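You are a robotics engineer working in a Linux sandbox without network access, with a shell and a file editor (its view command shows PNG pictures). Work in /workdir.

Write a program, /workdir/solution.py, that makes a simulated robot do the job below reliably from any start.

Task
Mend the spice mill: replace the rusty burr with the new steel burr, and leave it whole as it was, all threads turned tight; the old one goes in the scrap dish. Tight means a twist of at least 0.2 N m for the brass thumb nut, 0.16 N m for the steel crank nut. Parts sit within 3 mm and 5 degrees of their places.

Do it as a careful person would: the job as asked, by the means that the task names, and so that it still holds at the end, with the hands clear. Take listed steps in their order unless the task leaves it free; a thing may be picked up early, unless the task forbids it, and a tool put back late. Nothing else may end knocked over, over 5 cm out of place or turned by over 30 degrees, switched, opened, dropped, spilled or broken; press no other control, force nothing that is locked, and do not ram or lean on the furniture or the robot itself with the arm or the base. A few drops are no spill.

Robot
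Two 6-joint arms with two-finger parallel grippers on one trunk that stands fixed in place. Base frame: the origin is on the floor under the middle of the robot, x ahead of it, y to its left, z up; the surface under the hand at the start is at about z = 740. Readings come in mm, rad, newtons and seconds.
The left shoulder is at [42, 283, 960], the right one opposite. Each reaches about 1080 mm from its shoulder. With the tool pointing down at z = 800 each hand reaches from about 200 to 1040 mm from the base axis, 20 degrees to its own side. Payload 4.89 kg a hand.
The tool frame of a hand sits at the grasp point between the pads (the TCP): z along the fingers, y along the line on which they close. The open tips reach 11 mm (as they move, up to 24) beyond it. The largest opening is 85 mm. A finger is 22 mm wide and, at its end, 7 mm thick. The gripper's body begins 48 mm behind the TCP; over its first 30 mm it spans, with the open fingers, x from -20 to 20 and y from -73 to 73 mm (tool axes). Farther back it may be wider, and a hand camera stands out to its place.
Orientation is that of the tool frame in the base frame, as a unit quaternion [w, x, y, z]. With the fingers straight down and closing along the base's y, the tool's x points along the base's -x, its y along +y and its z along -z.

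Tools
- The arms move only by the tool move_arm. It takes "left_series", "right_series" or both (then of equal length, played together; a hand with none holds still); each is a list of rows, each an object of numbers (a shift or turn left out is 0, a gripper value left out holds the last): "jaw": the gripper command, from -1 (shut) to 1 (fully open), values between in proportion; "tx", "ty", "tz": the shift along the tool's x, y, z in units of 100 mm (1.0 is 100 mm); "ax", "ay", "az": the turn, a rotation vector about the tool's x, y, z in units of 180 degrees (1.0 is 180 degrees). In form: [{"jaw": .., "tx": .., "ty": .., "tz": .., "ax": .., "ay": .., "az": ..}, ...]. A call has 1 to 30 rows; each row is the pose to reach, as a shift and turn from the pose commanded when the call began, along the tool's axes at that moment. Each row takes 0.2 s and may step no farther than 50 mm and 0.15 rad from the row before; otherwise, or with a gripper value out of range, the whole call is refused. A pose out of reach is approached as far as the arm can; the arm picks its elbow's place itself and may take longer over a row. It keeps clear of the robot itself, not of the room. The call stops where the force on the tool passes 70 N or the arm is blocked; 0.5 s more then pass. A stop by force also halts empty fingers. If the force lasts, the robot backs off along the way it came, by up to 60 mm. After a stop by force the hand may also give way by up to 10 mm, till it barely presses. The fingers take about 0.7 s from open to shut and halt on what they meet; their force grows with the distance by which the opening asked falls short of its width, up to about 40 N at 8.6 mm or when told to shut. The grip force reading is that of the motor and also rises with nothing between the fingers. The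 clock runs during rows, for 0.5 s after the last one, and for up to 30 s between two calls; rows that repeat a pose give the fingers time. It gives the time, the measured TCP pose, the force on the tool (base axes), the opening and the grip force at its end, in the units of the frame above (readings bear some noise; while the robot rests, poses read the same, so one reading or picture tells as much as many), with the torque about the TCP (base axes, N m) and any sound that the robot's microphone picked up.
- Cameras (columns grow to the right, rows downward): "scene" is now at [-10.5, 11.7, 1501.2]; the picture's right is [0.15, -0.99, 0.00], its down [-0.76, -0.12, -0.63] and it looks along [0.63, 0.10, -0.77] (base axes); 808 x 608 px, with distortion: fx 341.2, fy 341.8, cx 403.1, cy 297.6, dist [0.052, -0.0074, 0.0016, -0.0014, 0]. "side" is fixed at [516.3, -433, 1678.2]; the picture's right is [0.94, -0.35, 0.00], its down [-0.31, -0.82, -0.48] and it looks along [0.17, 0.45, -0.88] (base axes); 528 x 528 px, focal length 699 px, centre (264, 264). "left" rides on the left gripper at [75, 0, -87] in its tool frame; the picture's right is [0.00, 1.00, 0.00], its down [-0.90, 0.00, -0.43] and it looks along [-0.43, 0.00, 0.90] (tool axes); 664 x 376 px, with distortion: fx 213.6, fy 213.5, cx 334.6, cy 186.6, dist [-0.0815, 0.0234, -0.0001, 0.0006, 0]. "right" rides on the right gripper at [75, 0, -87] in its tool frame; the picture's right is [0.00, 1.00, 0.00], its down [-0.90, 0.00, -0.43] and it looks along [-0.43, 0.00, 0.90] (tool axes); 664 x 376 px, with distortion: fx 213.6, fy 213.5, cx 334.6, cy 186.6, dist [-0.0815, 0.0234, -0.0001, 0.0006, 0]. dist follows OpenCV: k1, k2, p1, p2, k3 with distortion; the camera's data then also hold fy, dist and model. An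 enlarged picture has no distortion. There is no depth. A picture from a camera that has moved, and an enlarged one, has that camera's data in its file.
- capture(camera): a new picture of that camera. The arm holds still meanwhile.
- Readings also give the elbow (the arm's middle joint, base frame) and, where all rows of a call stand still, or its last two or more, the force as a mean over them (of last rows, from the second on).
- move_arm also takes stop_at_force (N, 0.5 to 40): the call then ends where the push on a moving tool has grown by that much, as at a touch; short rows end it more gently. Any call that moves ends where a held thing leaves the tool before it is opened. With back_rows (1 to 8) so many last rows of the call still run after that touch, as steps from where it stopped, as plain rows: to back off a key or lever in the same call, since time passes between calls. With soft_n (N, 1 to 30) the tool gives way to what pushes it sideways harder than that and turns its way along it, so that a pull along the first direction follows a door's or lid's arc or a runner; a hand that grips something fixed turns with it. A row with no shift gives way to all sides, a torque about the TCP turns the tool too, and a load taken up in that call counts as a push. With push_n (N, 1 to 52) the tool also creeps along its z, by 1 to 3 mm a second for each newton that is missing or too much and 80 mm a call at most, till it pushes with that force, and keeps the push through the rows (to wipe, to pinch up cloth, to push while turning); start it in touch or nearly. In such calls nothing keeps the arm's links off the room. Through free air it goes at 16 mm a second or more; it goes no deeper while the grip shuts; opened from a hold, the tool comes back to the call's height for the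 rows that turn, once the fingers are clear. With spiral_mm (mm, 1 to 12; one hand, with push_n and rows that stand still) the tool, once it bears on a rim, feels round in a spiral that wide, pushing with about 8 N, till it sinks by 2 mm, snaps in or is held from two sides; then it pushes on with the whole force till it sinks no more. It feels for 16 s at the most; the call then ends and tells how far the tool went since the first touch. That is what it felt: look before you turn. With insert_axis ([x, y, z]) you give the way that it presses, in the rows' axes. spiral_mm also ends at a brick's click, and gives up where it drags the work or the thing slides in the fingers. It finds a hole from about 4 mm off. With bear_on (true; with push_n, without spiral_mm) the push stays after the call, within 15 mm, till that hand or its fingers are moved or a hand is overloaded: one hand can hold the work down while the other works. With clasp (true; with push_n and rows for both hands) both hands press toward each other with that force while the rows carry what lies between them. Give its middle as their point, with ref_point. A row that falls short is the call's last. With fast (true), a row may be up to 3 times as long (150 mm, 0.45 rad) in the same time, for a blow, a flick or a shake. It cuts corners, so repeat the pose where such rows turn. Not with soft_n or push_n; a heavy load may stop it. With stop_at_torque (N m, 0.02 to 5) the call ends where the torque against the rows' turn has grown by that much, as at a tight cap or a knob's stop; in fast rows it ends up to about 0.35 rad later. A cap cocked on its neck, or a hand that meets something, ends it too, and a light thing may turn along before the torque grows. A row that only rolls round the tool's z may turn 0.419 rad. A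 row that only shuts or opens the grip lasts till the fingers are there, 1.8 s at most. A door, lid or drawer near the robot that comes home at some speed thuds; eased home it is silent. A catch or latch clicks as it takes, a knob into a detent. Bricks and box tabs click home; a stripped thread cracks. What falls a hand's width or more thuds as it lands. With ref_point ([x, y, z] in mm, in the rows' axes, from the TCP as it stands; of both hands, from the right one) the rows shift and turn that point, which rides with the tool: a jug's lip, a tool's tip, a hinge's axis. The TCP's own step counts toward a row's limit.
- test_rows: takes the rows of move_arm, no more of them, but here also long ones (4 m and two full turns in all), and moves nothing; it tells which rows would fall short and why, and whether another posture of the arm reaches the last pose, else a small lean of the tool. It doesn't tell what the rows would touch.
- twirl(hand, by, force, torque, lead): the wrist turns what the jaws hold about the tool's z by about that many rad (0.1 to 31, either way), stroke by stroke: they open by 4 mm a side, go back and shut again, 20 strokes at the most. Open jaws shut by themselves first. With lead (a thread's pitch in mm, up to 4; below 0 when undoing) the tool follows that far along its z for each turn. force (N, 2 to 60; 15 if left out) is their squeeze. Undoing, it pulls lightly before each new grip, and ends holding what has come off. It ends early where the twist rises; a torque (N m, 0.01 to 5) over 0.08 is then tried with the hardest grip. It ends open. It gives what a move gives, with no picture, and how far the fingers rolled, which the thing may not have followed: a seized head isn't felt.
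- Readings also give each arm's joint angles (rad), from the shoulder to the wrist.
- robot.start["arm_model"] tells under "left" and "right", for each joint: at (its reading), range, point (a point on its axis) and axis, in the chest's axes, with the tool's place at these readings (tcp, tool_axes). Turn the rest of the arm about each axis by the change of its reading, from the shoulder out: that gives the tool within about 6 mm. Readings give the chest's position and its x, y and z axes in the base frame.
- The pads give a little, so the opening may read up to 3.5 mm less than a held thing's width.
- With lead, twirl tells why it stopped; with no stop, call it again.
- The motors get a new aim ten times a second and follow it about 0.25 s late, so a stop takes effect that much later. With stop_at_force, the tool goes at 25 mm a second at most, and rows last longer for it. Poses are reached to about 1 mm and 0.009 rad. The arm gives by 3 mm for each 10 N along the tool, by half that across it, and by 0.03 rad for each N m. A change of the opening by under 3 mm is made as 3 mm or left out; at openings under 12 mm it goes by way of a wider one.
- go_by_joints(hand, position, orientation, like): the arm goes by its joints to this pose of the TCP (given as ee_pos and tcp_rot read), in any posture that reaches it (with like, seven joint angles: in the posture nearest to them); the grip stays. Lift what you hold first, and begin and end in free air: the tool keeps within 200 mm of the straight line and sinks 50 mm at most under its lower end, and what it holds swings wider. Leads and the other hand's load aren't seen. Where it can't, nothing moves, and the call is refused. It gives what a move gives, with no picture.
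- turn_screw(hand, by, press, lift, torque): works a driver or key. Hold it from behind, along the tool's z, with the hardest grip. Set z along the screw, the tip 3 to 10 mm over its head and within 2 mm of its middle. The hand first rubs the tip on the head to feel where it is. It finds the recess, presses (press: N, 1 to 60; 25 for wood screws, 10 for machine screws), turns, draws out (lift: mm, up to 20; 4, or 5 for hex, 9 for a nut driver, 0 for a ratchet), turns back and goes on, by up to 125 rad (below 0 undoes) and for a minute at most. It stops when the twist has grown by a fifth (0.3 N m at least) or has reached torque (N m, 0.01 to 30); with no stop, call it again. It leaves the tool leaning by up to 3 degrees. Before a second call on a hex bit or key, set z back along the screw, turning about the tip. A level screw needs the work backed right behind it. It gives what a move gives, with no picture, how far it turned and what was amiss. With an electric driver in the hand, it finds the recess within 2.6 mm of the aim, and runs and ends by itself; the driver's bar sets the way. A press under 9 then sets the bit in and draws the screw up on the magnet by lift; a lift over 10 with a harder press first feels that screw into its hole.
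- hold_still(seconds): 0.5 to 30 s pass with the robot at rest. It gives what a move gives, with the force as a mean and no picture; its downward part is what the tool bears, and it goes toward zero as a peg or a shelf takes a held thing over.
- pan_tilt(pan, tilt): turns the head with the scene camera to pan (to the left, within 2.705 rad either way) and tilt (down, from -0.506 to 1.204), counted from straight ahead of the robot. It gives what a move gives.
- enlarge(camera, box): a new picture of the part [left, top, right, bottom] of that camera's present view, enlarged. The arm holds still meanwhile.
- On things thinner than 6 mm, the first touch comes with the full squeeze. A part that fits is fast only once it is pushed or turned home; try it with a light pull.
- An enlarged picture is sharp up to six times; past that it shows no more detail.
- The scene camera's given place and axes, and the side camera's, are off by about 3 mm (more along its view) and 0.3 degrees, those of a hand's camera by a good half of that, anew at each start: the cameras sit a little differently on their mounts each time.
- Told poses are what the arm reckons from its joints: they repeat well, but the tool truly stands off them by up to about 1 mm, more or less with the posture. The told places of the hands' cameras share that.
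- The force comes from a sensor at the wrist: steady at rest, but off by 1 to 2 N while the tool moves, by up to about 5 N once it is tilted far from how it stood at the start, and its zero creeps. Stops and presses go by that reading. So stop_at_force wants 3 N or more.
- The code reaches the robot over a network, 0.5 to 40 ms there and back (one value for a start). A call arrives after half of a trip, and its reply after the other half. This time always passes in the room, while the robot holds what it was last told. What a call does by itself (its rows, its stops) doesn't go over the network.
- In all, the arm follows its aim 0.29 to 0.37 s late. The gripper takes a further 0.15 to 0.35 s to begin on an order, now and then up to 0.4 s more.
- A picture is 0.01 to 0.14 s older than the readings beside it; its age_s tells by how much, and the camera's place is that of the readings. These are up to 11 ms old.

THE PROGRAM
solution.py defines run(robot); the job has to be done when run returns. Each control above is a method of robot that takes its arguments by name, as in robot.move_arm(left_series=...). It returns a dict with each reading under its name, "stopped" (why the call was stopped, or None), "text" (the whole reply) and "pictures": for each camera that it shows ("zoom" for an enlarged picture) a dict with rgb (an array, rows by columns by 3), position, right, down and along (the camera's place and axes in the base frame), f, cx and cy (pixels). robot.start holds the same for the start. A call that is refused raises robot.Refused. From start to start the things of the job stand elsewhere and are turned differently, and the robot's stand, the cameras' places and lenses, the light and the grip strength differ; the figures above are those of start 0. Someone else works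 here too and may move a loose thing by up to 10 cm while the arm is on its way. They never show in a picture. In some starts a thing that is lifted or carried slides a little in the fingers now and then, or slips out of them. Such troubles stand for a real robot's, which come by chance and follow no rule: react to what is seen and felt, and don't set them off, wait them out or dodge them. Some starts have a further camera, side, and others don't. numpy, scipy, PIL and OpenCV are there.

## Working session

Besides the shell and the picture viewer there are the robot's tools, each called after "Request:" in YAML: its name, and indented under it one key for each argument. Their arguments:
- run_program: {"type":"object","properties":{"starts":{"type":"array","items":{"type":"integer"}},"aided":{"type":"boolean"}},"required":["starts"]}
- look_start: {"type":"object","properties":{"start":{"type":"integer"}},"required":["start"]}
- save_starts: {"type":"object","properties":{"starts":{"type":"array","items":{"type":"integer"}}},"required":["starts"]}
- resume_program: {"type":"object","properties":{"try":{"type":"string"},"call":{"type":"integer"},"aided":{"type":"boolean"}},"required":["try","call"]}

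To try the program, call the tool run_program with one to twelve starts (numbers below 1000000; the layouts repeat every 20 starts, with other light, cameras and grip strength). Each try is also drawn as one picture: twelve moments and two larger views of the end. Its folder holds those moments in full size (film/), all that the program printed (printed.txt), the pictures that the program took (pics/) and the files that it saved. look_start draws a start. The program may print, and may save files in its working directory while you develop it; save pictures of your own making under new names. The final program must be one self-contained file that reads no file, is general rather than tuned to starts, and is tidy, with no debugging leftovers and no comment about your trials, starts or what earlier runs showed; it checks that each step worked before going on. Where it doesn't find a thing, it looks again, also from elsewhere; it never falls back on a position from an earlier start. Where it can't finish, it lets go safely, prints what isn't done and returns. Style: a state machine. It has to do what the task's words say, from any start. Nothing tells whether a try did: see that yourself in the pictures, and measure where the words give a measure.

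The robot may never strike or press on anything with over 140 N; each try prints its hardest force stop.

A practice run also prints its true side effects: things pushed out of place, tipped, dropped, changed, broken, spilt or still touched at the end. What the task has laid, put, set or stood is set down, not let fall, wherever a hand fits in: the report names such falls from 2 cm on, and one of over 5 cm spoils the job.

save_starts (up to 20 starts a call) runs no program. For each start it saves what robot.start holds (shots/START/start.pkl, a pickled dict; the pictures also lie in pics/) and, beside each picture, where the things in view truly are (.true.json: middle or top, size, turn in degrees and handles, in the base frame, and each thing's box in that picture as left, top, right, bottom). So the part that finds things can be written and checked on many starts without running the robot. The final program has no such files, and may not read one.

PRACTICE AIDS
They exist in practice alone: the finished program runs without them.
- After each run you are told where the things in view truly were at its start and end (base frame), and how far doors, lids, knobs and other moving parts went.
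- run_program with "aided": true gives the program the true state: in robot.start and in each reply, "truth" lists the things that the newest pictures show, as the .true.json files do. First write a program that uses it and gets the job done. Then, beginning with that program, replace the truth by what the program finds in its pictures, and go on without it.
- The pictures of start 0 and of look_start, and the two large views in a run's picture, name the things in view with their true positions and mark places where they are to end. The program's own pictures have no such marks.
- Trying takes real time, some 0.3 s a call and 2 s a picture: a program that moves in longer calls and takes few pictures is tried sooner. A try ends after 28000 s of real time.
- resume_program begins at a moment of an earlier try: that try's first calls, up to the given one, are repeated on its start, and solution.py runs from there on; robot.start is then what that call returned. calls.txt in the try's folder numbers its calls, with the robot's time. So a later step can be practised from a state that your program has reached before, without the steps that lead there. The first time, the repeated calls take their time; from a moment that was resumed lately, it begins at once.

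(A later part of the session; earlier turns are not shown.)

```bash
cd /workdir && cat dev/parts/10_geometry.py dev/parts/20_models.py
```

```text
"""Mends the spice mill: takes it apart, swaps the rusty burr for the steel one and builds it up again.

Things are found by fitting the edges of simple solid models to pictures. Poses are 4 x 4 matrices,
in millimetres and radians.
"""

import math
from contextlib import suppress
from dataclasses import dataclass
from enum import Enum, auto
from functools import cached_property
from itertools import islice, product

import cv2
import numpy as np
from scipy import ndimage
from scipy.spatial.transform import Rotation

TABLE_Z = 740.0
UP = np.array([0.0, 0.0, 1.0])


# ---------------------------------------------------------------- poses

def pose(x=0.0, y=0.0, z=0.0, yaw=0.0, pitch=0.0, roll=0.0):
    """A 4 x 4 pose that rolls about x, pitches about y, yaws about z and shifts."""
    result = np.eye(4)
    result[:3, :3] = Rotation.from_euler("ZYX", [yaw, pitch, roll]).as_matrix()
    result[:3, 3] = x, y, z
    return result


def twist(shift, turn):
    """The pose with this shift and this rotation vector."""
    result = pose(*shift)
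    result[:3, :3] = Rotation.from_rotvec(turn).as_matrix()
    return result


def rotation(frame):
    """The same turn without the shift."""
    return twist(np.zeros(3), turn_of(frame))


def raised(frame, height):
    return pose(z=height) @ frame


def turn_of(frame):
    return Rotation.from_matrix(frame[:3, :3]).as_rotvec()


def inverse(frame):
    return np.linalg.inv(frame)


def carry(frame, points):
    return np.asarray(points) @ frame[:3, :3].T + frame[:3, 3]


def yaw_of(frame):
    return math.atan2(frame[1, 0], frame[0, 0])


def tilt_of(frame):
    return math.acos(np.clip(frame[2, 2], -1, 1))


def apart(first, second):
    """Level distance between two poses."""
    return float(np.linalg.norm(first[:2, 3] - second[:2, 3]))


def wrap(angle, period=math.tau):
    return (angle + period / 2) % period - period / 2


def unit(vectors):
    return vectors / np.maximum(np.linalg.norm(vectors, axis=-1, keepdims=True), 1e-9)


def limited(vector, length):
    return vector * min(1.0, length / max(np.linalg.norm(vector), 1e-9))


def spread(length, step, least=1):
    """Evenly spaced fractions of a length, about one for each step."""
    count = max(least, round(length / step))
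    return (np.arange(count) + 0.5) / count


def line(start, end, step):
    """Points along a straight edge, each with the edge's direction."""
    way = np.subtract(end, start)
    points = start + spread(np.linalg.norm(way), step)[:, None] * way
    return np.hstack([points, np.broadcast_to(unit(way), points.shape)])


# ---------------------------------------------------------------- solids

class Solid:
    """A piece of a model. Its weight tells how far its edges can be trusted in a picture."""

    @cached_property
    def points(self):
        """Points all over its edges."""
        return np.vstack([self.edges(1e4 * UP, 7.0), self.edges(np.array([1e4, 0, 0]), 21.0)])[:, :3]


class Block(Solid):
    """A box, given by its spans or half widths."""

    def __init__(self, x, y, z, weight=1.0):
        spans = [(-span, span) if np.isscalar(span) else span for span in (x, y, z)]
        self.low, self.high = np.array(spans, float).T
        self.weight = weight

    def edges(self, eye, step):
        corners = np.array([np.where(side, self.high, self.low) for side in np.ndindex(2, 2, 2)])
        return np.vstack([line(corners[k], corners[k | bit], step)
                          for k in range(8) for bit in (1, 2, 4) if not k & bit])

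    def hides(self, points, rays):
        rays = np.where(np.abs(rays) < 1e-9, 1e-9, rays)
        near, far = (self.low + 0.2 - points) / rays, (self.high - 0.2 - points) / rays
        solid = (self.high - self.low).min() > 0.4
        return solid & (np.maximum(near, far).min(1) > np.maximum(np.minimum(near, far).max(1), 0))

    def distance(self, points):
        outside = np.maximum(self.low - points, points - self.high)
        return np.linalg.norm(np.maximum(outside, 0), axis=1) + np.minimum(outside.max(1), 0)


class Lathe(Solid):
    """A closed profile of (radius, height) corners, turned about z."""

    def __init__(self, *profile, weight=1.0):
        self.start = np.array(profile, float)
        self.way = np.roll(self.start, -1, axis=0) - self.start
        self.normal = unit(self.way[:, ::-1] * [1, -1])
        self.level = (self.normal * self.start).sum(1)
        self.weight = weight

    def edges(self, eye, step):
        found = [np.empty((0, 6))]
        off_axis, bearing = math.hypot(eye[0], eye[1]), math.atan2(eye[1], eye[0])
        for (r, z), (dr, dz), (nr, nz), level in zip(self.start, self.way, self.normal, self.level):
            if r > 0:
                angle = math.tau * spread(math.tau * r, step, least=8)
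                c, s = np.cos(angle), np.sin(angle)
                found.append(np.column_stack([r * c, r * s, 0 * c + z, -s, c, 0 * c]))
            if r + dr + r > 0 and abs(level - nz * eye[2]) < abs(nr) * off_axis:
                half = math.acos((level - nz * eye[2]) / (nr * off_axis))
                for angle in (bearing - half, bearing + half):
                    out = np.array([math.cos(angle), math.sin(angle), 0])
                    found.append(line(r * out + z * UP, (r + dr) * out + (z + dz) * UP, step))
        return np.vstack(found)

    def hides(self, points, rays):
        (x, y, z), (dx, dy, dz) = points.T[..., None], rays.T[..., None]
        nr, nz = self.normal.T
        rest = self.level - nz * z
        a = nr ** 2 * (dx * dx + dy * dy) - (nz * dz) ** 2
        b = nr ** 2 * (x * dx + y * dy) + rest * nz * dz
        square = b * b - a * (nr ** 2 * (x * x + y * y) - rest ** 2)
        root = np.sqrt(np.maximum(square, 0))
        t = (np.stack([root, -root]) - b) / np.where(np.abs(a) < 1e-9, 1e-9, a)
        dr = np.hypot(x + t * dx, y + t * dy) - self.start[:, 0]
        dh = z + t * dz - self.start[:, 1]
        along = (dr * self.way[:, 0] + dh * self.way[:, 1]) / (self.way ** 2).sum(1)
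        on_face = (np.abs(dr * nr + dh * nz) < 1e-3) & (along >= 0) & (along <= 1)
        return (on_face & (t > 0.5)).any((0, 2))

    def distance(self, points):
        offset = np.column_stack([np.hypot(points[:, 0], points[:, 1]), points[:, 2]])[:, None] - self.start
        along = np.clip((offset * self.way).sum(2) / (self.way ** 2).sum(1), 0, 1)
        return np.linalg.norm(offset - along[..., None] * self.way, axis=2).min(1)


def ring(inner, outer, low, high, weight=1.0):
    return Lathe((inner, low), (outer, low), (outer, high), (inner, high), weight=weight)


def shape(*items):
    """A shape is a list of (solid, pose); a bare solid stands at the origin."""
    return [item if isinstance(item, tuple) else (item, np.eye(4)) for item in items]


def placed(solids, frame):
    return [(solid, frame @ own) for solid, own in solids]


def points_on(solids):
    return np.vstack([carry(own, solid.points) for solid, own in solids])


def lowest(solids):
    return points_on(solids)[:, 2].min()


def distance_to(solids, points):
    """How far each point is from the nearest solid."""
    gaps = [solid.distance((points - own[:3, 3]) @ own[:3, :3]) for solid, own in solids]
    return np.min(gaps, axis=0) if gaps else np.full(len(points), np.inf)


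def gap(first, second, enough=30.0):
    """The least distance between two sets of placed solids, up to what is enough."""
    least = enough
    for solids, others in ((first, second), (second, first)):
        points = points_on(others)
        for solid, own in solids:
            local = (points - own[:3, 3]) @ own[:3, :3]
            near = (local > solid.points.min(0) - enough) & (local < solid.points.max(0) + enough)
            least = solid.distance(local[near.all(1)]).min(initial=least)
    return least


def resting(solids, up=UP):
    """The pose of a shape that lies over the origin on a level top, with this direction of its own up."""
    axis = np.cross(up, UP) if abs(up[2]) < 0.999 else np.array([1.0, 0, 0])
    turned = twist(np.zeros(3), unit(axis) * math.acos(np.clip(unit(np.asarray(up))[2], -1, 1)))
    points = points_on(placed(solids, turned))
    middle = (points.min(0) + points.max(0)) / 2
    return pose(-middle[0], -middle[1], -points[:, 2].min()) @ turned


def hidden(solids, points, eye):
    """Which points can't be seen from the eye."""
    result = np.zeros(len(points), bool)
    rays = unit(eye - points)
    for solid, own in solids:
        rest = ~result
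        result[rest] = solid.hides((points[rest] - own[:3, 3]) @ own[:3, :3], rays[rest] @ own[:3, :3])
    return result


# ---------------------------------------------------------------- the things of the job
# Millimetres, with z up from each thing's foot. The mill's studs and the hopper's tabs lie along y.

STUD_Y = 82.3
PLATE_TOP, STUD_TOP, SPINDLE_TOP = 102.0, 117.0, 193.0
CASE = pose(yaw=math.pi / 4)

MILL = shape(
    (Block(72.3, 72.3, (2, 9), 0.2), CASE),
    (Block(65.0, 65.0, (9, 93), 0.0), CASE),
    (Block(74.9, 74.9, (93, 100), 0.5), CASE),
    (Block(70.0, 70.0, (93, 102), 0.0), CASE),
    ring(20.9, 26.6, 102, 108.9),
    Lathe((0, 102), (4, 102), (4, 192), (0, 193)),
    *[(Lathe((0, 102), (3, 102), (3, 116), (0, 117)), pose(y=y)) for y in (-STUD_Y, STUD_Y)])

BURR = shape(
    Lathe((4.6, 0), (18.5, 0), (11.2, 22), (4.6, 22), weight=0.4),
    Lathe((4.6, 22), (9.5, 22), (9.5, 66.6), (4.6, 66.6), weight=0.7),
    Block(6.35, 6.35, (66.6, 77), 1.5),
    ring(0, 4.6, 76.9, 77, 1.0))

HOPPER = shape(
    Lathe((27.5, 0), (30, 0), (30, 12), (43, 45.5), (41.1, 45.5), (27.5, 12)),
    ring(10.1, 15.1, 38, 63),
    *[(solid, pose(yaw=yaw)) for yaw in (0, math.pi) for solid in (
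        Block(5, (14, 40), (38, 41.4), 0.5),
        Block(11, (28, 93), (0, 2.5)))],
    *[(ring(0, 3.8, 2.4, 2.5, 0.5), pose(y=y)) for y in (-STUD_Y, STUD_Y)])

CRANK = shape(
    ring(0, 15.7, 0, 11),
    Block(6.62, 6.62, (0, 0.1)),
    Block(6.62, 6.62, (10.9, 11)),
    Block((14, 87.7), 6.8, (0.3, 4.1)),
    (Lathe((0, 4), (7, 4), (7, 10.5), (13, 19), (12.5, 31.5), (9.5, 36), (0, 36), weight=0.4), pose(x=80)))
CRANK_HUB = shape(ring(7.3, 15.7, 0, 11))

STEEL_NUT = shape(ring(4.2, 13.2, 4, 14), ring(8, 13.8, 4.6, 13.4, 0.3), ring(4.2, 9.8, 0, 4, 0.6))
BRASS_NUT = shape(ring(3.2, 12.2, 3.6, 16), ring(8, 12.8, 4.6, 15.4, 0.3), ring(3.2, 9.1, 0, 3.6, 0.6))

DISH_FLOOR = 4.0
DISH = shape(
    Block(66, 46, (0, DISH_FLOOR), 0.0),
    *[(solid, pose(yaw=side * math.pi / 2)) for side, (half, out) in enumerate([(70, 50), (50, 70)] * 2)
      for solid in (Block(half - 12, (out, out + 0.01), (25, 25.01), 0.25),
                    Block(half - 14, (out - 2, out - 1.99), (1, 1.01), 0.12),
                    Block(half - 3, (out - 4, out - 2.5), (0, 24.5), 0.0))])

BOARD = shape(Block(55, 50, (0, 7.5)), ring(0, 3.5, 8, 20, 0.5))

LEAFLET = shape((Block(212, 0.5, (0, 303)), pose(y=-90, roll=-0.524)), Block(212, (-90, 100), (0, 1), 0.5))


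# The hand, in the tool frame.

LENS = np.array([75.0, 0.0, -87.0])
HAND_BACK = shape(Block((38, 97), 24, (-112, -70)), *[ring(0, 45, z - 50, z) for z in (-80, -160, -240)])
WRIST_JOINT = Block(50, 50, 50)


def tip_reach(opening):
    """How far the finger tips stand beyond the TCP."""
    return float(np.interp(opening, [0, 30, 60, 85], [24.5, 23.5, 19, 11]))


def gripper(opening):
    """Fingers and palm at this opening."""
    tip, pad = tip_reach(opening), opening / 2
    finger = (Block(11, (pad, pad + 7), (tip - 38, tip)),
              Block(13, (pad + 5, pad + 16), (tip - 46, tip - 11)),
              Block(19, (max(pad - 5, 0), pad + 30), (-78, tip - 38)))
    return shape(*[(solid, pose(yaw=yaw)) for yaw in (0, math.pi) for solid in finger],
                 Block(20, 45, (-78, -48)))
```

```bash
cd /workdir && cat dev/parts/30_vision.py
```

```text
# ---------------------------------------------------------------- seeing

class View:
    """A picture as a pinhole camera, with the strength and direction of its edges."""

    def __init__(self, picture, mount=None, screens=()):
        self.f = float(picture["f"])
        self.centre = np.array([picture["cx"], picture["cy"]], float)
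        self.rgb = np.ascontiguousarray(picture["rgb"], np.uint8)
        if picture.get("dist") is not None:
            lens = np.array([[self.f, 0, picture["cx"]], [0, picture["fy"], picture["cy"]], [0, 0, 1]])
            pinhole = lens.copy()
            pinhole[1, 1] = self.f
            self.rgb = cv2.undistort(self.rgb, lens, np.array(picture["dist"], float), None, pinhole)
        self.told = np.eye(4)
        self.told[:3, :3] = Rotation.from_matrix(
            np.array([picture["right"], picture["down"], picture["along"]]).T).as_matrix()
        self.told[:3, 3] = picture["position"]
        self.mount = np.eye(4) if mount is None else mount
        self.screens = list(screens)

        tone = cv2.GaussianBlur(np.log(self.rgb.astype(np.float32) + 25), (0, 0), 0.8)
        gx, gy = (cv2.Sobel(tone, cv2.CV_32F, *order, scale=1 / 8) for order in ((1, 0), (0, 1)))
        self.energy = np.dstack([(gx * gx - gy * gy).sum(2), (2 * gx * gy).sum(2)])
        self.grain = max(0.012, 2.5 * math.sqrt(np.median(np.linalg.norm(self.energy, axis=2))))
        self.blurred = {}

    @property
    def frame(self):
        return self.told @ self.mount

    @property
    def eye(self):
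        return self.frame[:3, 3]

    def local(self, points):
        return carry(inverse(self.frame), points)

    def pixels(self, points):
        local = self.local(points)
        return local[..., :2] / np.maximum(local[..., 2:], 1) * self.f + self.centre

    def shows(self, pixels, margin=3):
        return ((pixels > margin) & (pixels < np.array(self.rgb.shape[1::-1]) - 1 - margin)).all(-1)

    def pixel_size(self, point):
        return max(self.local(point)[2], 30) / self.f

    def soft_edges(self, blur):
        """Edge directions as doubled angles, alike for weak and strong edges, and spread by so many pixels."""
        blur = 1.3 ** round(math.log(max(blur, 0.7), 1.3))
        if blur not in self.blurred:
            strength = np.linalg.norm(self.energy, axis=2, keepdims=True)
            soft = cv2.GaussianBlur(self.energy / (strength + self.grain ** 2), (0, 0), blur)
            soft *= math.hypot(1, blur / 1.5)
            self.blurred[blur] = soft / np.maximum(np.linalg.norm(soft, axis=2, keepdims=True), 1)
        return self.blurred[blur]


def sample(image, pixels):
    """Reads an image at a two-dimensional array of pixels."""
    return cv2.remap(image, pixels.astype(np.float32), None, cv2.INTER_LINEAR)


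def doubled(normals):
    return np.column_stack([normals[:, 0] ** 2 - normals[:, 1] ** 2, 2 * normals[:, 0] * normals[:, 1]])


def by_bearing(normals, weights):
    """Shares out the weights of edges among four bearings."""
    bearings = unit(np.array([(1, 0), (1, 1), (0, 1), (-1, 1)]))
    return (unit(normals[:, :2]) @ bearings.T) ** 4 * weights[:, None] / 1.5 + 1e-9


def outline(solids, view, step):
    """The edges of placed solids that face the camera: points, normals in the picture, weights."""
    eye, found, weights = view.eye, [], []
    for solid, own in solids:
        if solid.weight > 0:
            edges = solid.edges(carry(inverse(own), eye), step)
            found.append(np.hstack([carry(own, edges[:, :3]), edges[:, 3:] @ own[:3, :3].T]))
            weights.append(np.full(len(edges), solid.weight))
    edges, weights = np.vstack(found), np.concatenate(weights)
    seen = (view.local(edges[:, :3])[:, 2] > 20) & ~hidden(solids, edges[:, :3], eye)
    points, ways = edges[seen, :3], edges[seen, 3:]
    across = view.pixels(points + 0.1 * ways) - view.pixels(points)
    lengths = np.linalg.norm(np.cross(ways, unit(points - eye)), axis=1)
    return points, unit(across[:, ::-1] * [1, -1]), weights[seen] * lengths


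def snap(view, points, normals, reach):
    """For each point: how far along its normal the likeliest edge lies, in pixels, and how clear it is."""
    offsets = np.arange(-math.ceil(reach) - 1, math.ceil(reach) + 2.0)
    energy = sample(view.energy, view.pixels(points)[:, None] + normals[:, None] * offsets[:, None])
    strength = np.sqrt(np.maximum((energy * doubled(normals)[:, None]).sum(2), 0))
    before, middle, after = strength[:, :-2], strength[:, 1:-1], strength[:, 2:]
    exact = offsets[1:-1] + 0.5 * (before - after) / np.minimum(before - 2 * middle + after, -1e-9)
    clear = ((middle >= before) & (middle >= after)) * middle ** 2 / (middle ** 2 + view.grain ** 2)
    best = (clear * np.exp(-(offsets[1:-1] / reach) ** 2)).argmax(1)
    rows = np.arange(len(points))
    clear = clear[rows, best]
    return np.where(clear > 0, exact[rows, best], 0), clear


@dataclass
class Match:
    """A pose of a shape, and the share of its visible edges that the pictures bear out.

    `weakest` is that share among the edges of the worst bearing; a mere straight edge does badly in it.
    """
    pose: np.ndarray
    support: float = 0.0
    weakest: float = 0.0

    @property
    def merit(self):
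        return self.support + self.weakest


def best_of(matches):
    return max(matches, key=lambda match: match.merit, default=Match(np.eye(4)))


# How far a pose may be off in x, y, z and in its turns about them.
ON_TABLE = (50, 50, 0.01, 0.0001, 0.0001, 1.0)
LEVEL = (50, 50, 3.0, 0.0001, 0.0001, 1.0)
LOOSE = (50, 50, 3.0, 0.05, 0.05, 1.0)
FREE = (50, 50, 50, 0.5, 0.5, 0.5)
ON_PEG = (0.15, 0.15, 4.0, 0.005, 0.005, 0.2)
SLID = (0.5, 0.8, 4.0, 0.002, 0.002, 0.002)
SWUNG = (1.5, 0.8, 4.0, 0.004, 0.03, 0.02)
MOUNT_PLAY = (2.0, 2.0, 2.0, 0.004, 0.004, 0.004)


def fit(solids, start, views, reach, play=ON_TABLE, others=(), axes=None, mount=None):
    """Refines a pose until the shape's edges lie on those of the pictures.

    reach is the error of the start in mm. play is the expected error of shift and turn, along the
    base's axes or the given ones. A mount that the views share is refined in place along with it.
    """
    axes = np.eye(3) if axes is None else axes
    stiffness = 1 / np.square([*play, *(MOUNT_PLAY if mount is not None else [1e-6] * 6)])
    change, current = np.zeros(12), start
    if mount is not None:
        change[6:] = *mount[:3, 3], *turn_of(mount)
    rounds = [reach * 0.6 ** k for k in range(max(1, round(math.log(reach / 0.7, 1 / 0.6))))] + [0.7, 0.7]
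    for width in rounds:
        slopes, errors, weights, slack = [], [], [], []
        whole, total, matched = 0.0, np.zeros(4), np.zeros(4)
        for view in views:
            size = view.pixel_size(current[:3, 3])
            step = max(4 * size, 1.2, width)
            points, normals, weight = outline(placed(solids, current), view, step)
            inside = view.shows(view.pixels(points)) & ~hidden([*others, *view.screens], points, view.eye)
            whole += weight.sum()
            if inside.sum() < 4:
                continue
            points, normals, weight = points[inside], normals[inside], weight[inside]
            offset, clear = snap(view, points, normals, max(width / size, 2.0))
            local = view.local(points)
            across = np.column_stack([normals, -(normals * local[:, :2]).sum(1) / local[:, 2]])
            in_base = across @ view.frame[:3, :3].T
            slopes.append(np.hstack([in_base @ axes, np.cross(points - current[:3, 3], in_base) @ axes,
                                     -across, -np.cross(local, across)]))
            errors.append(offset * local[:, 2] / view.f)
            noise = math.hypot(0.25, 0.6 * size)
            weights.append(weight * clear * 0.3 / noise ** 2)
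            slack.append(np.full(len(points), max(noise, 0.4 * width)))
            shared = by_bearing(in_base, weight)
            total += shared.sum(0)
            matched += (clear * np.exp(-0.5 * (errors[-1] / (1.5 * noise)) ** 2)) @ shared
        if not slopes:
            return Match(start)
        slopes, errors, weights, slack = map(np.concatenate, (slopes, errors, weights, slack))
        move = np.zeros(12)
        for scale in (3, 2, 1, 1, 1):
            trust = weights / (1 + ((errors - slopes @ move) / (scale * slack)) ** 2)
            move = np.linalg.solve((slopes.T * trust) @ slopes + np.diag(stiffness),
                                   (slopes.T * trust) @ errors - stiffness * change)
        change += move
        current = twist(start[:3, 3] + axes @ change[:3], axes @ change[3:6])
        current[:3, :3] = current[:3, :3] @ start[:3, :3]
        if mount is not None:
            mount[:] = twist(change[6:9], change[9:])
    shares = matched / total * min(1, 2 * total.sum() / whole)
    return Match(current, shares @ total / total.sum(), shares.min())


def agreement(solids, shifts, view, step):
    """How well the outline of placed solids follows the picture's edges, for each of these small shifts."""
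    points, normals, weight = outline(solids, view, 2.5 * step)
    if len(points) < 4:
        return np.zeros(len(shifts))
    local = view.local(points).astype("f") + (shifts @ view.frame[:3, :3]).astype("f")[:, None]
    pixels = local[..., :2] * (view.f / np.maximum(local[..., 2:], 1)) + view.centre.astype("f")
    soft = sample(view.soft_edges(0.5 * step / view.pixel_size(points.mean(0))), pixels)
    shared = by_bearing(normals, weight)
    shared = doubled(normals)[..., None] * (shared / shared.sum(0))[:, None]
    shares = soft.reshape(len(shifts), -1) @ shared.reshape(-1, 4).astype("f")
    return (shares.mean(1) + shares.min(1)) / 2


def guesses(solids, rests, views, area, step, others=(), count=6, height=0.0):
    """The likeliest poses of a shape on a grid over the area (x from, x to, y from, y to), in any rest.

    It may lie higher than its rests by up to the given height.
    """
    found = []
    tile = max(140, 24 * step)
    for low_x in np.arange(area[0], area[1], tile):
        for low_y in np.arange(area[2], area[3], tile):
            spots = np.mgrid[low_x:min(low_x + tile, area[1]):step, low_y:min(low_y + tile, area[3]):step,
                             0:height + 1:step].reshape(3, -1).T
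            probes = spots + (min(rest[2, 3] for rest in rests) + 14) * UP
            sights = [(view, view.shows(view.pixels(probes)) & ~hidden([*others, *view.screens], probes, view.eye))
                      for view in views]
            sights = [(view, seen) for view, seen in sights if seen.any()]
            if not sights:
                continue
            middle = spots.mean(0)
            for rest in rests:
                score = sum(seen * agreement(placed(solids, pose(*middle) @ rest), spots - middle, view, step)
                            for view, seen in sights) / np.sqrt(1 + sum(seen for _, seen in sights))
                for _ in range(2):
                    best = score.argmax()
                    found.append((score[best], pose(*spots[best]) @ rest))
                    score[np.linalg.norm(spots - spots[best], axis=1) < 4 * step] = 0
    chosen = []
    for score, guess in sorted(found, key=lambda item: -item[0]):
        if len(chosen) < count and score > 0 and sum(apart(guess, other) < 4 * step for other in chosen) < 3:
            chosen.append(guess)
    return chosen


def search(solids, rests, views, area, step, others=(), play=ON_TABLE, count=6, height=0.0):
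    """The best matches of a shape within the area, the best first."""
    matches = [fit(solids, guess, views, 1.5 * step, play, others)
               for guess in guesses(solids, rests, views, area, step, others, count, height)]
    return sorted(matches, key=lambda match: -match.merit)


def around(frame, radius):
    return frame[0, 3] - radius, frame[0, 3] + radius, frame[1, 3] - radius, frame[1, 3] + radius


def yaws(rest, period, step):
    """A rest pose in all its turns on the table."""
    return [pose(yaw=yaw) @ rest for yaw in period * (spread(period, step) - 0.5)]


def colour_at(views, points, others=()):
    """The middle colour of these points as logarithms of red, green and blue, or None if none is in sight."""
    colours = []
    for view in views:
        pixels = view.pixels(points)
        seen = view.shows(pixels) & ~hidden([*others, *view.screens], points, view.eye)
        if seen.mean() > 0.4:
            colours.append(np.median(np.log(sample(view.rgb, pixels[None, seen])[0] + 10.0), axis=0))
    return np.mean(colours, axis=0) if colours else None


class TableMap:
    """The table top as a grid: how far each cell is from the table's edge and from whatever lies on it."""

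    CELL = 5.0

    def __init__(self, view, centre, solids):
        grid = np.mgrid[100:1300:self.CELL, -900:1100:self.CELL]
        self.cells = np.dstack([grid[0], grid[1], np.full(grid[0].shape, TABLE_Z)])
        pixels = view.pixels(self.cells)
        colour = np.log(sample(cv2.GaussianBlur(view.rgb, (0, 0), 1.0), pixels) + 10.0)
        covered = hidden(solids, self.cells.reshape(-1, 3) + UP, view.eye).reshape(grid[0].shape)
        covered = ndimage.binary_dilation(covered, iterations=3)
        near = np.linalg.norm(self.cells - centre, axis=2) < 260
        self.wood = np.median(colour[near & ~covered & view.shows(pixels)], axis=0)
        offset = colour - self.wood
        wooden = (np.abs(offset[..., 0] - offset[..., 2]) < 0.2) & (np.abs(offset[..., 1]) < 0.4)
        patches, _ = ndimage.label(ndimage.binary_opening(wooden & ~covered, np.ones((15, 15))))
        top = np.isin(patches, patches[near & (patches > 0)]) | (near & covered)
        corners = cv2.boxPoints(cv2.minAreaRect(np.argwhere(top)[:, ::-1].astype("f")))
        on_table = cv2.fillConvexPoly(np.zeros(top.shape, np.uint8), np.round(corners).astype(np.int32), 1)
        self.to_edge = ndimage.distance_transform_edt(on_table) * self.CELL
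        low, high = self.cells[on_table > 0].min(0), self.cells[on_table > 0].max(0)
        self.area = low[0], high[0], low[1], high[1]

        clutter = ndimage.binary_opening(~wooden & ~covered & (self.to_edge > 15), iterations=2)
        self.to_clutter = ndimage.distance_transform_edt(~clutter) * self.CELL
        heaps = [self.cells[box] for box in ndimage.find_objects(ndimage.label(clutter)[0])]
        self.clutter = shape(*[Block((heap[0, 0, 0], heap[-1, 0, 0]), (heap[0, 0, 1], heap[0, -1, 1]),
                                     (TABLE_Z, TABLE_Z + 90)) for heap in heaps if min(heap.shape[:2]) > 12])

    def to_edge_at(self, points):
        """The least distance of these points from the table's edge."""
        index = (points[:, :2] - self.cells[0, 0, :2]) / self.CELL
        return ndimage.map_coordinates(self.to_edge, index.T, order=0).min()

    def avoid(self, point):
        """Notes that something lies at this point."""
        self.to_clutter = np.minimum(self.to_clutter, np.linalg.norm((self.cells - point)[..., :2], axis=2) - 50)
```

```bash
cd /workdir && cat dev/parts/40_arm.py dev/parts/50_world.py
```

```text
# ---------------------------------------------------------------- the arms

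class Setback(Exception):
    """A step didn't work and may be tried again."""


class Slipped(Setback):
    """The held part has left the fingers."""


class FellShort(Setback):
    """A pose lies beyond the arm's reach."""


class Impasse(Exception):
    """The job can't go on."""


DOWN = pose(pitch=math.pi)
WRIST_LIMIT = 2.85


def pointing_down(point, yaw):
    return pose(*point, yaw) @ DOWN


def backed(tool, distance):
    return tool @ pose(z=-distance)


def jaw_for(opening):
    return float(np.clip(opening / 42.5 - 1, -1, 1))


class Arm:
    """One arm with its gripper and camera.

    `aim` is the commanded tool pose, `at` the measured one, `holding` the width of what it carries.
    """

    def __init__(self, robot, side):
        self.robot, self.side = robot, side
        self.outboard = 1 if side == "left" else -1
        self.base = np.add(robot.start["chest position"], robot.start["arm_model"][side]["point"][0])
        self.camera = robot.start["pictures"][side]
        self.mount = np.eye(4)
        self.calibrated = False
        self.holding = 0.0
        self.read(robot.start)
        self.aim = self.at

    def read(self, reply):
        w, x, y, z = reply[self.side + "_tcp_rot"]
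        self.at = twist(reply[self.side + "_ee_pos"], Rotation.from_quat([x, y, z, w]).as_rotvec())
        self.force = np.array(reply[self.side + "_contact_force"])
        self.torque = np.array(reply[self.side + "_ft_torque"])
        self.opening = reply[self.side + "_opening"]

    # Reach

    def wrist(self, point, along):
        """For a tool at this point and direction: the wrist's axes at no roll, and its two inner joints."""
        centre = point - 242 * along
        x, y, _ = centre - self.base
        heading = math.atan2(y, x) + self.outboard * math.asin(133 / max(math.hypot(x, y), 134))
        left = np.array([-math.sin(heading), math.cos(heading), 0])
        outward = unit(np.cross(along, left))
        bend = centre - 100 * outward
        return outward, np.cross(outward, along), (bend, bend + self.outboard * 133 * left)

    def roll_of(self, tool):
        outward, sideways, _ = self.wrist(tool[:3, 3], tool[:3, 2])
        return math.atan2(-tool[:3, 0] @ sideways, -tool[:3, 0] @ outward)

    def rolled(self, point, roll, along=-UP):
        """The tool pose at this point and direction, with the wrist rolled by this much."""
        point = np.asarray(point, float)
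        outward, sideways, _ = self.wrist(point, along)
        x = -math.cos(roll) * outward - math.sin(roll) * sideways
        tool = pose(*point)
        tool[:3, :3] = np.column_stack([x, np.cross(along, x), along])
        return tool

    def reaches(self, *tools):
        for tool in tools:
            stretch = np.linalg.norm(self.wrist(tool[:3, 3], tool[:3, 2])[2][1] - self.base)
            x, y, _ = backed(tool, 242)[:3, 3] - self.base
            across = -self.outboard * math.atan2(y, x)
            if not (190 < stretch < 795 and math.hypot(x, y) > 250 and across < 1.15
                    and abs(self.roll_of(tool)) < WRIST_LIMIT):
                return False
        return True

    def reaches_down(self, *points):
        return self.reaches(*[self.rolled(point, 0) for point in points])

    def lifted(self, tool, height):
        """The tool pose at this height at least, drawn toward the shoulder as far as reach demands."""
        high = raised(tool, max(height - tool[2, 3], 0))
        inward = unit((self.base - tool[:3, 3]) * [1, 1, 0])
        return next(filter(self.reaches, (pose(*shift * inward) @ high for shift in range(0, 200, 20))), high)

    def body(self, tool, opening):
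        """The solids of hand and wrist with the tool at this pose."""
        joints = self.wrist(tool[:3, 3], tool[:3, 2])[2]
        return placed(gripper(opening) + HAND_BACK, tool) + [(WRIST_JOINT, pose(*joint)) for joint in joints]

    def way(self, start, end, step, turn):
        """Poses on the straight line between two, which never roll the wrist through its stop."""
        rolls = self.roll_of(start), self.roll_of(end)

        def between(share):
            mix = (1 - share) * start + share * end
            return self.rolled(mix[:3, 3], (1 - share) * rolls[0] + share * rolls[1], unit(mix[:3, 2]))

        probes = [between(share) for share in np.linspace(0, 1, 9)]
        angle = 8 * max(np.linalg.norm(turn_of(inverse(a) @ b)) for a, b in zip(probes, probes[1:]))
        count = math.ceil(max(np.linalg.norm(end[:3, 3] - start[:3, 3]) / step, angle / turn, 1))
        return [between(k / count) for k in range(1, count + 1)]

    # Moving

    def play(self, rows, end=None, **options):
        """Runs rows that lead to the end pose. Returns why they were stopped, or None."""
        reply = self.robot.move_arm(**{self.side + "_series": rows}, **options)
        self.read(reply)
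        stop = reply["stopped"]
        self.aim = self.at if stop or "push_n" in options else self.aim if end is None else end
        if "left the tool" in (stop or "") or self.opening < self.holding - 4:
            self.holding = 0.0
            raise Slipped("it slipped out of the fingers")
        return stop

    def follow(self, tools, opening=None, **options):
        """Goes through these poses, one for each row."""
        while tools:
            rows = []
            for tool in tools[:30]:
                change = inverse(self.aim) @ tool
                turn = turn_of(change)
                if rows and np.linalg.norm(turn) > 2.6:
                    break
                rows.append(dict(zip(("tx", "ty", "tz", "ax", "ay", "az"),
                                     map(float, [*change[:3, 3] / 100, *turn / math.pi]))))
                if opening is not None:
                    rows[-1]["jaw"] = jaw_for(opening)
            stop = self.play(rows, tools[len(rows) - 1], **options)
            if stop:
                return stop
            tools = tools[len(rows):]
        return None

    def move(self, *corners, opening=None, step=45.0, brisk=False):
        """Goes through free air by these corners, and corrects what the readings show to be missing."""
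        for _ in range(2):
            tools, start = [], self.aim
            for corner in corners:
                if np.abs(corner - start).max() > 1e-3:
                    tools += self.way(start, corner, *((55.0, 0.36) if brisk else (step, 0.13))) + [corner]
                    start = corner
            stop = self.follow(tools or [start], opening, **({"fast": True} if brisk else {}))
            lag = inverse(self.at) @ self.aim
            self.aim = self.at @ twist(limited(lag[:3, 3], 0.6), limited(turn_of(lag), 0.005))
            miss = np.linalg.norm(self.at[:3, 3] - start[:3, 3])
            if stop or miss < (8.0 if brisk else 1.5):
                break
            corners = [start]
        if stop:
            raise Setback(f"the {self.side} arm was stopped: {stop}")
        if miss > 8:
            raise FellShort(f"the {self.side} arm fell {miss:.0f} mm short")

    def feel(self, goal, force=4.0):
        """Goes slowly to the goal or to a touch. Tells whether it touched."""
        return bool(self.follow(self.way(self.aim, goal, 5.0, 0.05), stop_at_force=force))

    def grip(self, opening):
        self.holding = 0.0
        self.play([{"jaw": jaw_for(opening)}])

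    def turn(self, angle, rise=0.0, opening=None, rate=0.41, **options):
        """Sets the fingers, then rolls the tool, counterclockwise as seen from behind it."""
        count = math.ceil(abs(angle) / rate)
        rows = [] if opening is None else [{"jaw": jaw_for(opening)}]
        rows += [{"az": -angle * k / count / math.pi, "tz": -rise * k / count / 100} for k in range(1, count + 1)]
        return self.play(rows, self.aim @ pose(z=-rise, yaw=-angle), **options)

    def spiral(self, width):
        """Feels round for a hole under a light push."""
        self.play([{}] * 3, push_n=6, spiral_mm=width)

    def wiggle(self, angle):
        """Rocks the tool about its axis under a light push."""
        shares = np.sin(np.linspace(0, math.tau, 13)[1:])
        self.play([{"az": float(share * angle / math.pi)} for share in shares], push_n=4)

    # Looking

    def look(self, target=None, zoom=1.0, held=()):
        """A picture of the hand's camera, enlarged about the target. `held` is in the tool frame."""
        if target is None:
            picture = self.robot.capture(camera=self.side)["pictures"][self.side]
        else:
            x, y, z = carry(inverse(self.at), target) - LENS
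            depth = max(0.902 * z - 0.431 * x, 20)
            size = np.array(self.camera["rgb"].shape[1::-1])
            middle = self.camera["f"] * np.array([y, -0.902 * x - 0.431 * z]) / depth
            half = size / zoom / 2
            middle = np.clip(middle + [self.camera["cx"], self.camera["cy"]], half, size - half)
            box = [int(value) for value in (*(middle - half), *(middle + half))]
            picture = self.robot.enlarge(camera=self.side, box=box)["pictures"]["zoom"]
        return View(picture, self.mount, placed([*gripper(self.opening), *held], self.at))


# ---------------------------------------------------------------- what is known of the table

FLAT = pose(z=TABLE_Z)
PITCH = 1.0


@dataclass
class Hold:
    """A round stretch of a part, along its z, that the fingers can take."""
    centre: tuple
    width: float
    length: float


@dataclass(eq=False)
class Part:
    """A part of the mill. It is on the mill, in a hand, loose at `pose`, or lost."""
    name: str
    solids: list
    core: list                  # its solids that are round about z
    seat: np.ndarray            # its pose on the mill
    grip_z: float               # height of the TCP over its foot in a grasp from above
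    holds: list                 # the usual one first
    releases: tuple             # tilts at which it may be let go on the way to standing it up
    period: float = 0.0         # the turn after which it fits again; 0 if it is round
    turns: float = 0.0          # about how many turns of thread hold it
    torque: float = 0.0         # the twist at which it is tight
    redness: tuple = (-9, 9)    # how much redder than the table it may look
    on_mill: bool = True
    settled: bool = True        # checked on its seat, or set down by the hand
    lift: float = 0.0           # how far up its thread it stands
    pose: np.ndarray = None
    in_hand: np.ndarray = None  # its pose in the tool frame
    last_seen: np.ndarray = None

    @property
    def width(self):
        return self.holds[0].width

    @property
    def lost(self):
        return not self.on_mill and self.pose is None and self.in_hand is None

    @property
    def peg_top(self):
        """The top of the spindle or stud that it goes on, over the table."""
        return SPINDLE_TOP if abs(self.seat[1, 3]) < 1 else STUD_TOP

    @cached_property
    def radius(self):
        """Half the length of the room that it takes on the table."""
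        return np.abs(points_on(placed(self.solids, resting(self.solids)))[:, :2]).max()

    def middle(self, at):
        points = points_on(placed(self.solids, at))
        return (points.min(0) + points.max(0)) / 2

    @cached_property
    def centre(self):
        """The middle of its core, in its own frame."""
        heights = points_on(self.core)[:, 2]
        return (heights.min() + heights.max()) / 2 * UP

    @cached_property
    def attitudes(self):
        """Poses of its core over the origin on a level top, with the axis in all directions."""
        size = np.linalg.norm(points_on(self.core) - self.centre, axis=1).max()
        step = math.pi / 2 / max(3, round(size / 7))
        return [rest for tilt in np.arange(0, math.pi + 0.01, step)
                for rest in yaws(resting(self.core, pose(pitch=tilt)[:3, 2]), math.tau, step / (math.sin(tilt) + 1e-6))]

    def turned(self, spin=0.0, over=False):
        """The change of its pose by a turn about its axis, and perhaps upside down."""
        return pose(*self.centre, spin, math.pi * over) @ pose(*-self.centre)

    def lose(self, at):
        self.on_mill, self.settled, self.pose, self.in_hand, self.last_seen = False, False, None, None, at


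def nut(name, solids, seat, rim, **facts):
    return Part(name, solids, solids, seat, 25, [rim], releases=(0, 0.35, math.pi / 2), **facts)


def burr(name, **facts):
    return Part(name, BURR, BURR[:2], pose(z=PLATE_TOP), 66, [Hold((0, 0, 48), 19, 36)], releases=(0,),
                period=math.pi / 2, **facts)


class World:
    """Where the mill, its parts and the things around it are."""

    def __init__(self):
        self.steel_nut = nut("steel crank nut", STEEL_NUT, pose(z=180), Hold((0, 0, 9), 27.5, 10),
                             turns=7.3, torque=0.16)
        self.brass_nuts = [nut("brass thumb nut", BRASS_NUT, pose(0, y, 105), Hold((0, 0, 10), 26, 12),
                               turns=6.4, torque=0.2) for y in (STUD_Y, -STUD_Y)]
        self.crank = Part("crank", CRANK, CRANK_HUB, pose(z=168.6), 25,
                          [Hold((0, 0, 5.5), 31, 11), Hold((80, 0, 25.5), 26, 12)],
                          releases=(0, 0.35, 1.2), period=math.tau)
        self.hopper = Part("hopper", HOPPER, HOPPER[:2], pose(z=PLATE_TOP), 68,
                           [Hold((0, 0, 54), 30, 18), Hold((0, 0, 6), 60, 12)],
                           releases=(0, 0.3, 1.29), period=math.pi)
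        self.old_burr = burr("rusty burr", redness=(-0.05, 9))
        self.new_burr = burr("steel burr", redness=(-9, 0.08), on_mill=False)
        self.parts = [self.steel_nut, *self.brass_nuts, self.crank, self.hopper, self.old_burr, self.new_burr]
        self.mill = self.dish = self.board = self.leaflet = self.table = None

    def seat_of(self, part, lift=0.0):
        return raised(self.mill @ part.seat, lift)

    def pose_of(self, part):
        return self.seat_of(part, part.lift) if part.on_mill else part.pose

    def assembly(self, *without):
        """The mill with the parts that are on it, in its own frame."""
        return MILL + [solid for part in self.parts if part.on_mill and part not in without
                       for solid in placed(part.solids, raised(part.seat, part.lift))]

    def solids(self, *without):
        """All known solids but those of the given parts and shapes."""
        things = [(self.assembly(*without), self.mill), (DISH, self.dish), (BOARD, self.board),
                  (LEAFLET, self.leaflet), *[(part.solids, part.pose) for part in self.parts if part not in without]]
        return [solid for solids, at in things if at is not None and not any(solids is other for other in without)
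                for solid in placed(solids, at)]

    def obstacles(self, *without):
        return self.solids(*without) + ([] if self.table is None else self.table.clutter)

    def on_table(self, part):
        return part.pose is not None and lowest(placed(part.solids, part.pose)) < TABLE_Z + 2.5

    def in_dish(self, part):
        if part.pose is None:
            return False
        points = points_on(placed(part.solids, inverse(self.dish) @ part.pose))
        return (np.abs(points[:, :2]).max(0) < (68, 48)).all() and points[:, 2].min() < DISH_FLOOR + 4

    def free_places(self, part, arms):
        """Places on bare table where the part could wait, near the mill and away from the edge first."""
        table = self.table
        cells = table.cells[::3, ::3].reshape(-1, 3)
        to_edge, to_clutter = (grid[::3, ::3].ravel() for grid in (table.to_edge, table.to_clutter))
        size = min(part.radius, 60)
        room = np.minimum(to_clutter, distance_to(self.solids(part), cells + 4 * UP)) - size
        to_mill = np.linalg.norm(cells - self.mill[:3, 3], axis=1)
        cost = (to_mill + 4 * np.maximum(size + 195 - to_mill, 0)
                + 3 * np.maximum(170 - to_edge, 0) + 5 * np.maximum(65 - room, 0))
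        cost[(room < 15) | (to_edge < size + 40)] = np.inf
        while np.isfinite(cost.min()):
            cell = cells[cost.argmin()]
            cost[np.linalg.norm(cells - cell, axis=1) < 25] = np.inf
            if all(arm.reaches_down(cell + 20 * UP, cell + 330 * UP) for arm in arms):
                yield pose(*cell)


# ---------------------------------------------------------------- grasps

SLACK = 15.0
HOVER = 55.0
STEEP = math.cos(math.radians(64))


@dataclass
class Grasp:
    """A tool pose in a part's frame, what the fingers take there, and how the part is to be set down."""
    tool: np.ndarray
    hold: Hold
    rest: np.ndarray

    @property
    def width(self):
        return self.hold.width


def headroom(tool, hand):
    """How high the hand's points stay over z = 0, less a margin that grows away from the finger tips."""
    return (carry(tool, hand)[:, 2] - np.clip(0.12 * (hand[:, 2].max() - hand[:, 2]), 0, 12)).min()


def room_for(world, arm, part, grasp):
    """How much room the open hand has on its way to the grasp."""
    tool = world.pose_of(part) @ grasp.tool
    if not arm.reaches(tool, backed(tool, HOVER)) or lowest(placed(gripper(grasp.width), tool)) < TABLE_Z:
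        return -math.inf
    return min(gap(arm.body(backed(tool, back), grasp.width + SLACK), world.solids(part)) for back in (0, 30))


def grasp_from_above(world, arm, part, to_mill):
    """The best grasp along the axis of an upright part, or None. It may have to suit the seat as well."""
    at = world.pose_of(part)
    if tilt_of(at) > 0.6:
        return None
    if part is world.crank:
        turns = [side + off for side in (math.pi, 0) for off in (0, 0.3, -0.3)]
    else:
        turns = np.arange(0, math.tau, math.pi / 8)
    options = []
    for turn in turns:
        grasp = Grasp(pointing_down(part.grip_z * UP, turn), part.holds[0], resting(part.solids))
        room = room_for(world, arm, part, grasp)
        seated = [world.seat_of(part) @ pose(yaw=yaw) @ grasp.tool for yaw in seat_turns(part)]
        if room > 1.0 and (not to_mill or any(arm.reaches(tool, raised(tool, 100)) for tool in seated)):
            skew = abs(wrap(turn, min(part.period, math.pi))) if part.period else 0
            options.append((min(room, 20) - 20 * skew - 2 * abs(arm.roll_of(at @ grasp.tool)), grasp))
    return max(options, key=lambda option: option[0], default=(0, None))[1]


def seat_turns(part):
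    """The turns about its axis in which a part fits its seat."""
    return np.arange(0, math.tau - 0.1, part.period or math.pi / 6)


def slanted_tools(part, at):
    """Tool poses round each hold of a part, in its frame, as deep as the table allows, each with its flaws."""
    up = at[2, :3]
    turns = math.atan2(up[1], up[0]) + np.arange(0, math.tau, math.pi / 12)
    for hold in part.holds:
        hand, tip = points_on(gripper(hold.width) + HAND_BACK), tip_reach(hold.width)
        axis = hold.centre + np.outer(spread(hold.length, 1.0) - 0.5, hold.length * UP)
        for turn, pitch in product(turns, np.radians(np.arange(-175, 181, 5))):
            frame = pose(*hold.centre, turn, pitch) @ DOWN
            sideways, steepness = abs(up @ frame[:3, 1]), -up @ frame[:3, 2]
            if sideways > 0.3 or steepness < STEEP:
                continue
            for shift in (-9, -4.5, 0, 4.5, 9):
                tool = frame @ pose(x=shift, z=-tip)
                deepest = min((headroom(raised(at @ tool, -TABLE_Z), hand) - 1.5) / steepness, 11)
                for depth in (deepest, deepest - 4):
                    x, _, z = carry(inverse(backed(tool, -depth)), axis).T
                    contact = np.clip(np.minimum(11 - np.abs(x), tip - z) / 3, 0, 1).sum()
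                    if depth > 0 and contact > 4:
                        flaws = 20 * sideways + 30 * (1 - steepness) ** 2 - min(contact, 24) - 0.3 * depth
                        yield hold, hand, backed(tool, -depth), flaws


def grasp_aslant(world, arm, part):
    """The grasp that stands a part up best, or else just moves it as it lies; None if there is none."""
    at = world.pose_of(part)
    as_it_lies, upright = resting(part.solids, at[2, :3]), part.middle(resting(part.solids))[2]
    options, rests = [], {}
    for hold, hand, tool, flaws in slanted_tools(part, at):
        options.append((flaws + 100, Grasp(tool, hold, as_it_lies)))
        bearing = round(math.atan2(-tool[1, 2], -tool[0, 2]), 2)
        for tilt in part.releases:
            if tilt > max(tilt_of(at) - 0.7, 0):
                continue
            if (bearing, tilt) not in rests:
                rest = resting(part.solids, pose(yaw=bearing, pitch=tilt)[:3, 2])
                rests[bearing, tilt] = rest, (part.middle(rest)[2] - upright) * (part.radius > 50)
            rest, fall = rests[bearing, tilt]
            steepness = -(rest @ tool)[2, 2]
            short = max(-headroom(rest @ tool, hand), 0) if steepness > STEEP and fall < 18 else math.inf
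            if short < 5:
                flaws_there = 25 * tilt + fall + short + 30 * (1 - steepness) ** 2
                options.append((flaws + flaws_there, Grasp(tool, hold, rest)))
    for _, grasp in sorted(options, key=lambda option: option[0]):
        fingers = placed(gripper(grasp.width + 4) + gripper(grasp.width + SLACK), grasp.tool)
        if (arm.reaches(at @ grasp.tool) and gap(fingers, part.solids, 2) > 0.5
                and room_for(world, arm, part, grasp) > 1.5):
            return grasp
    return None
```

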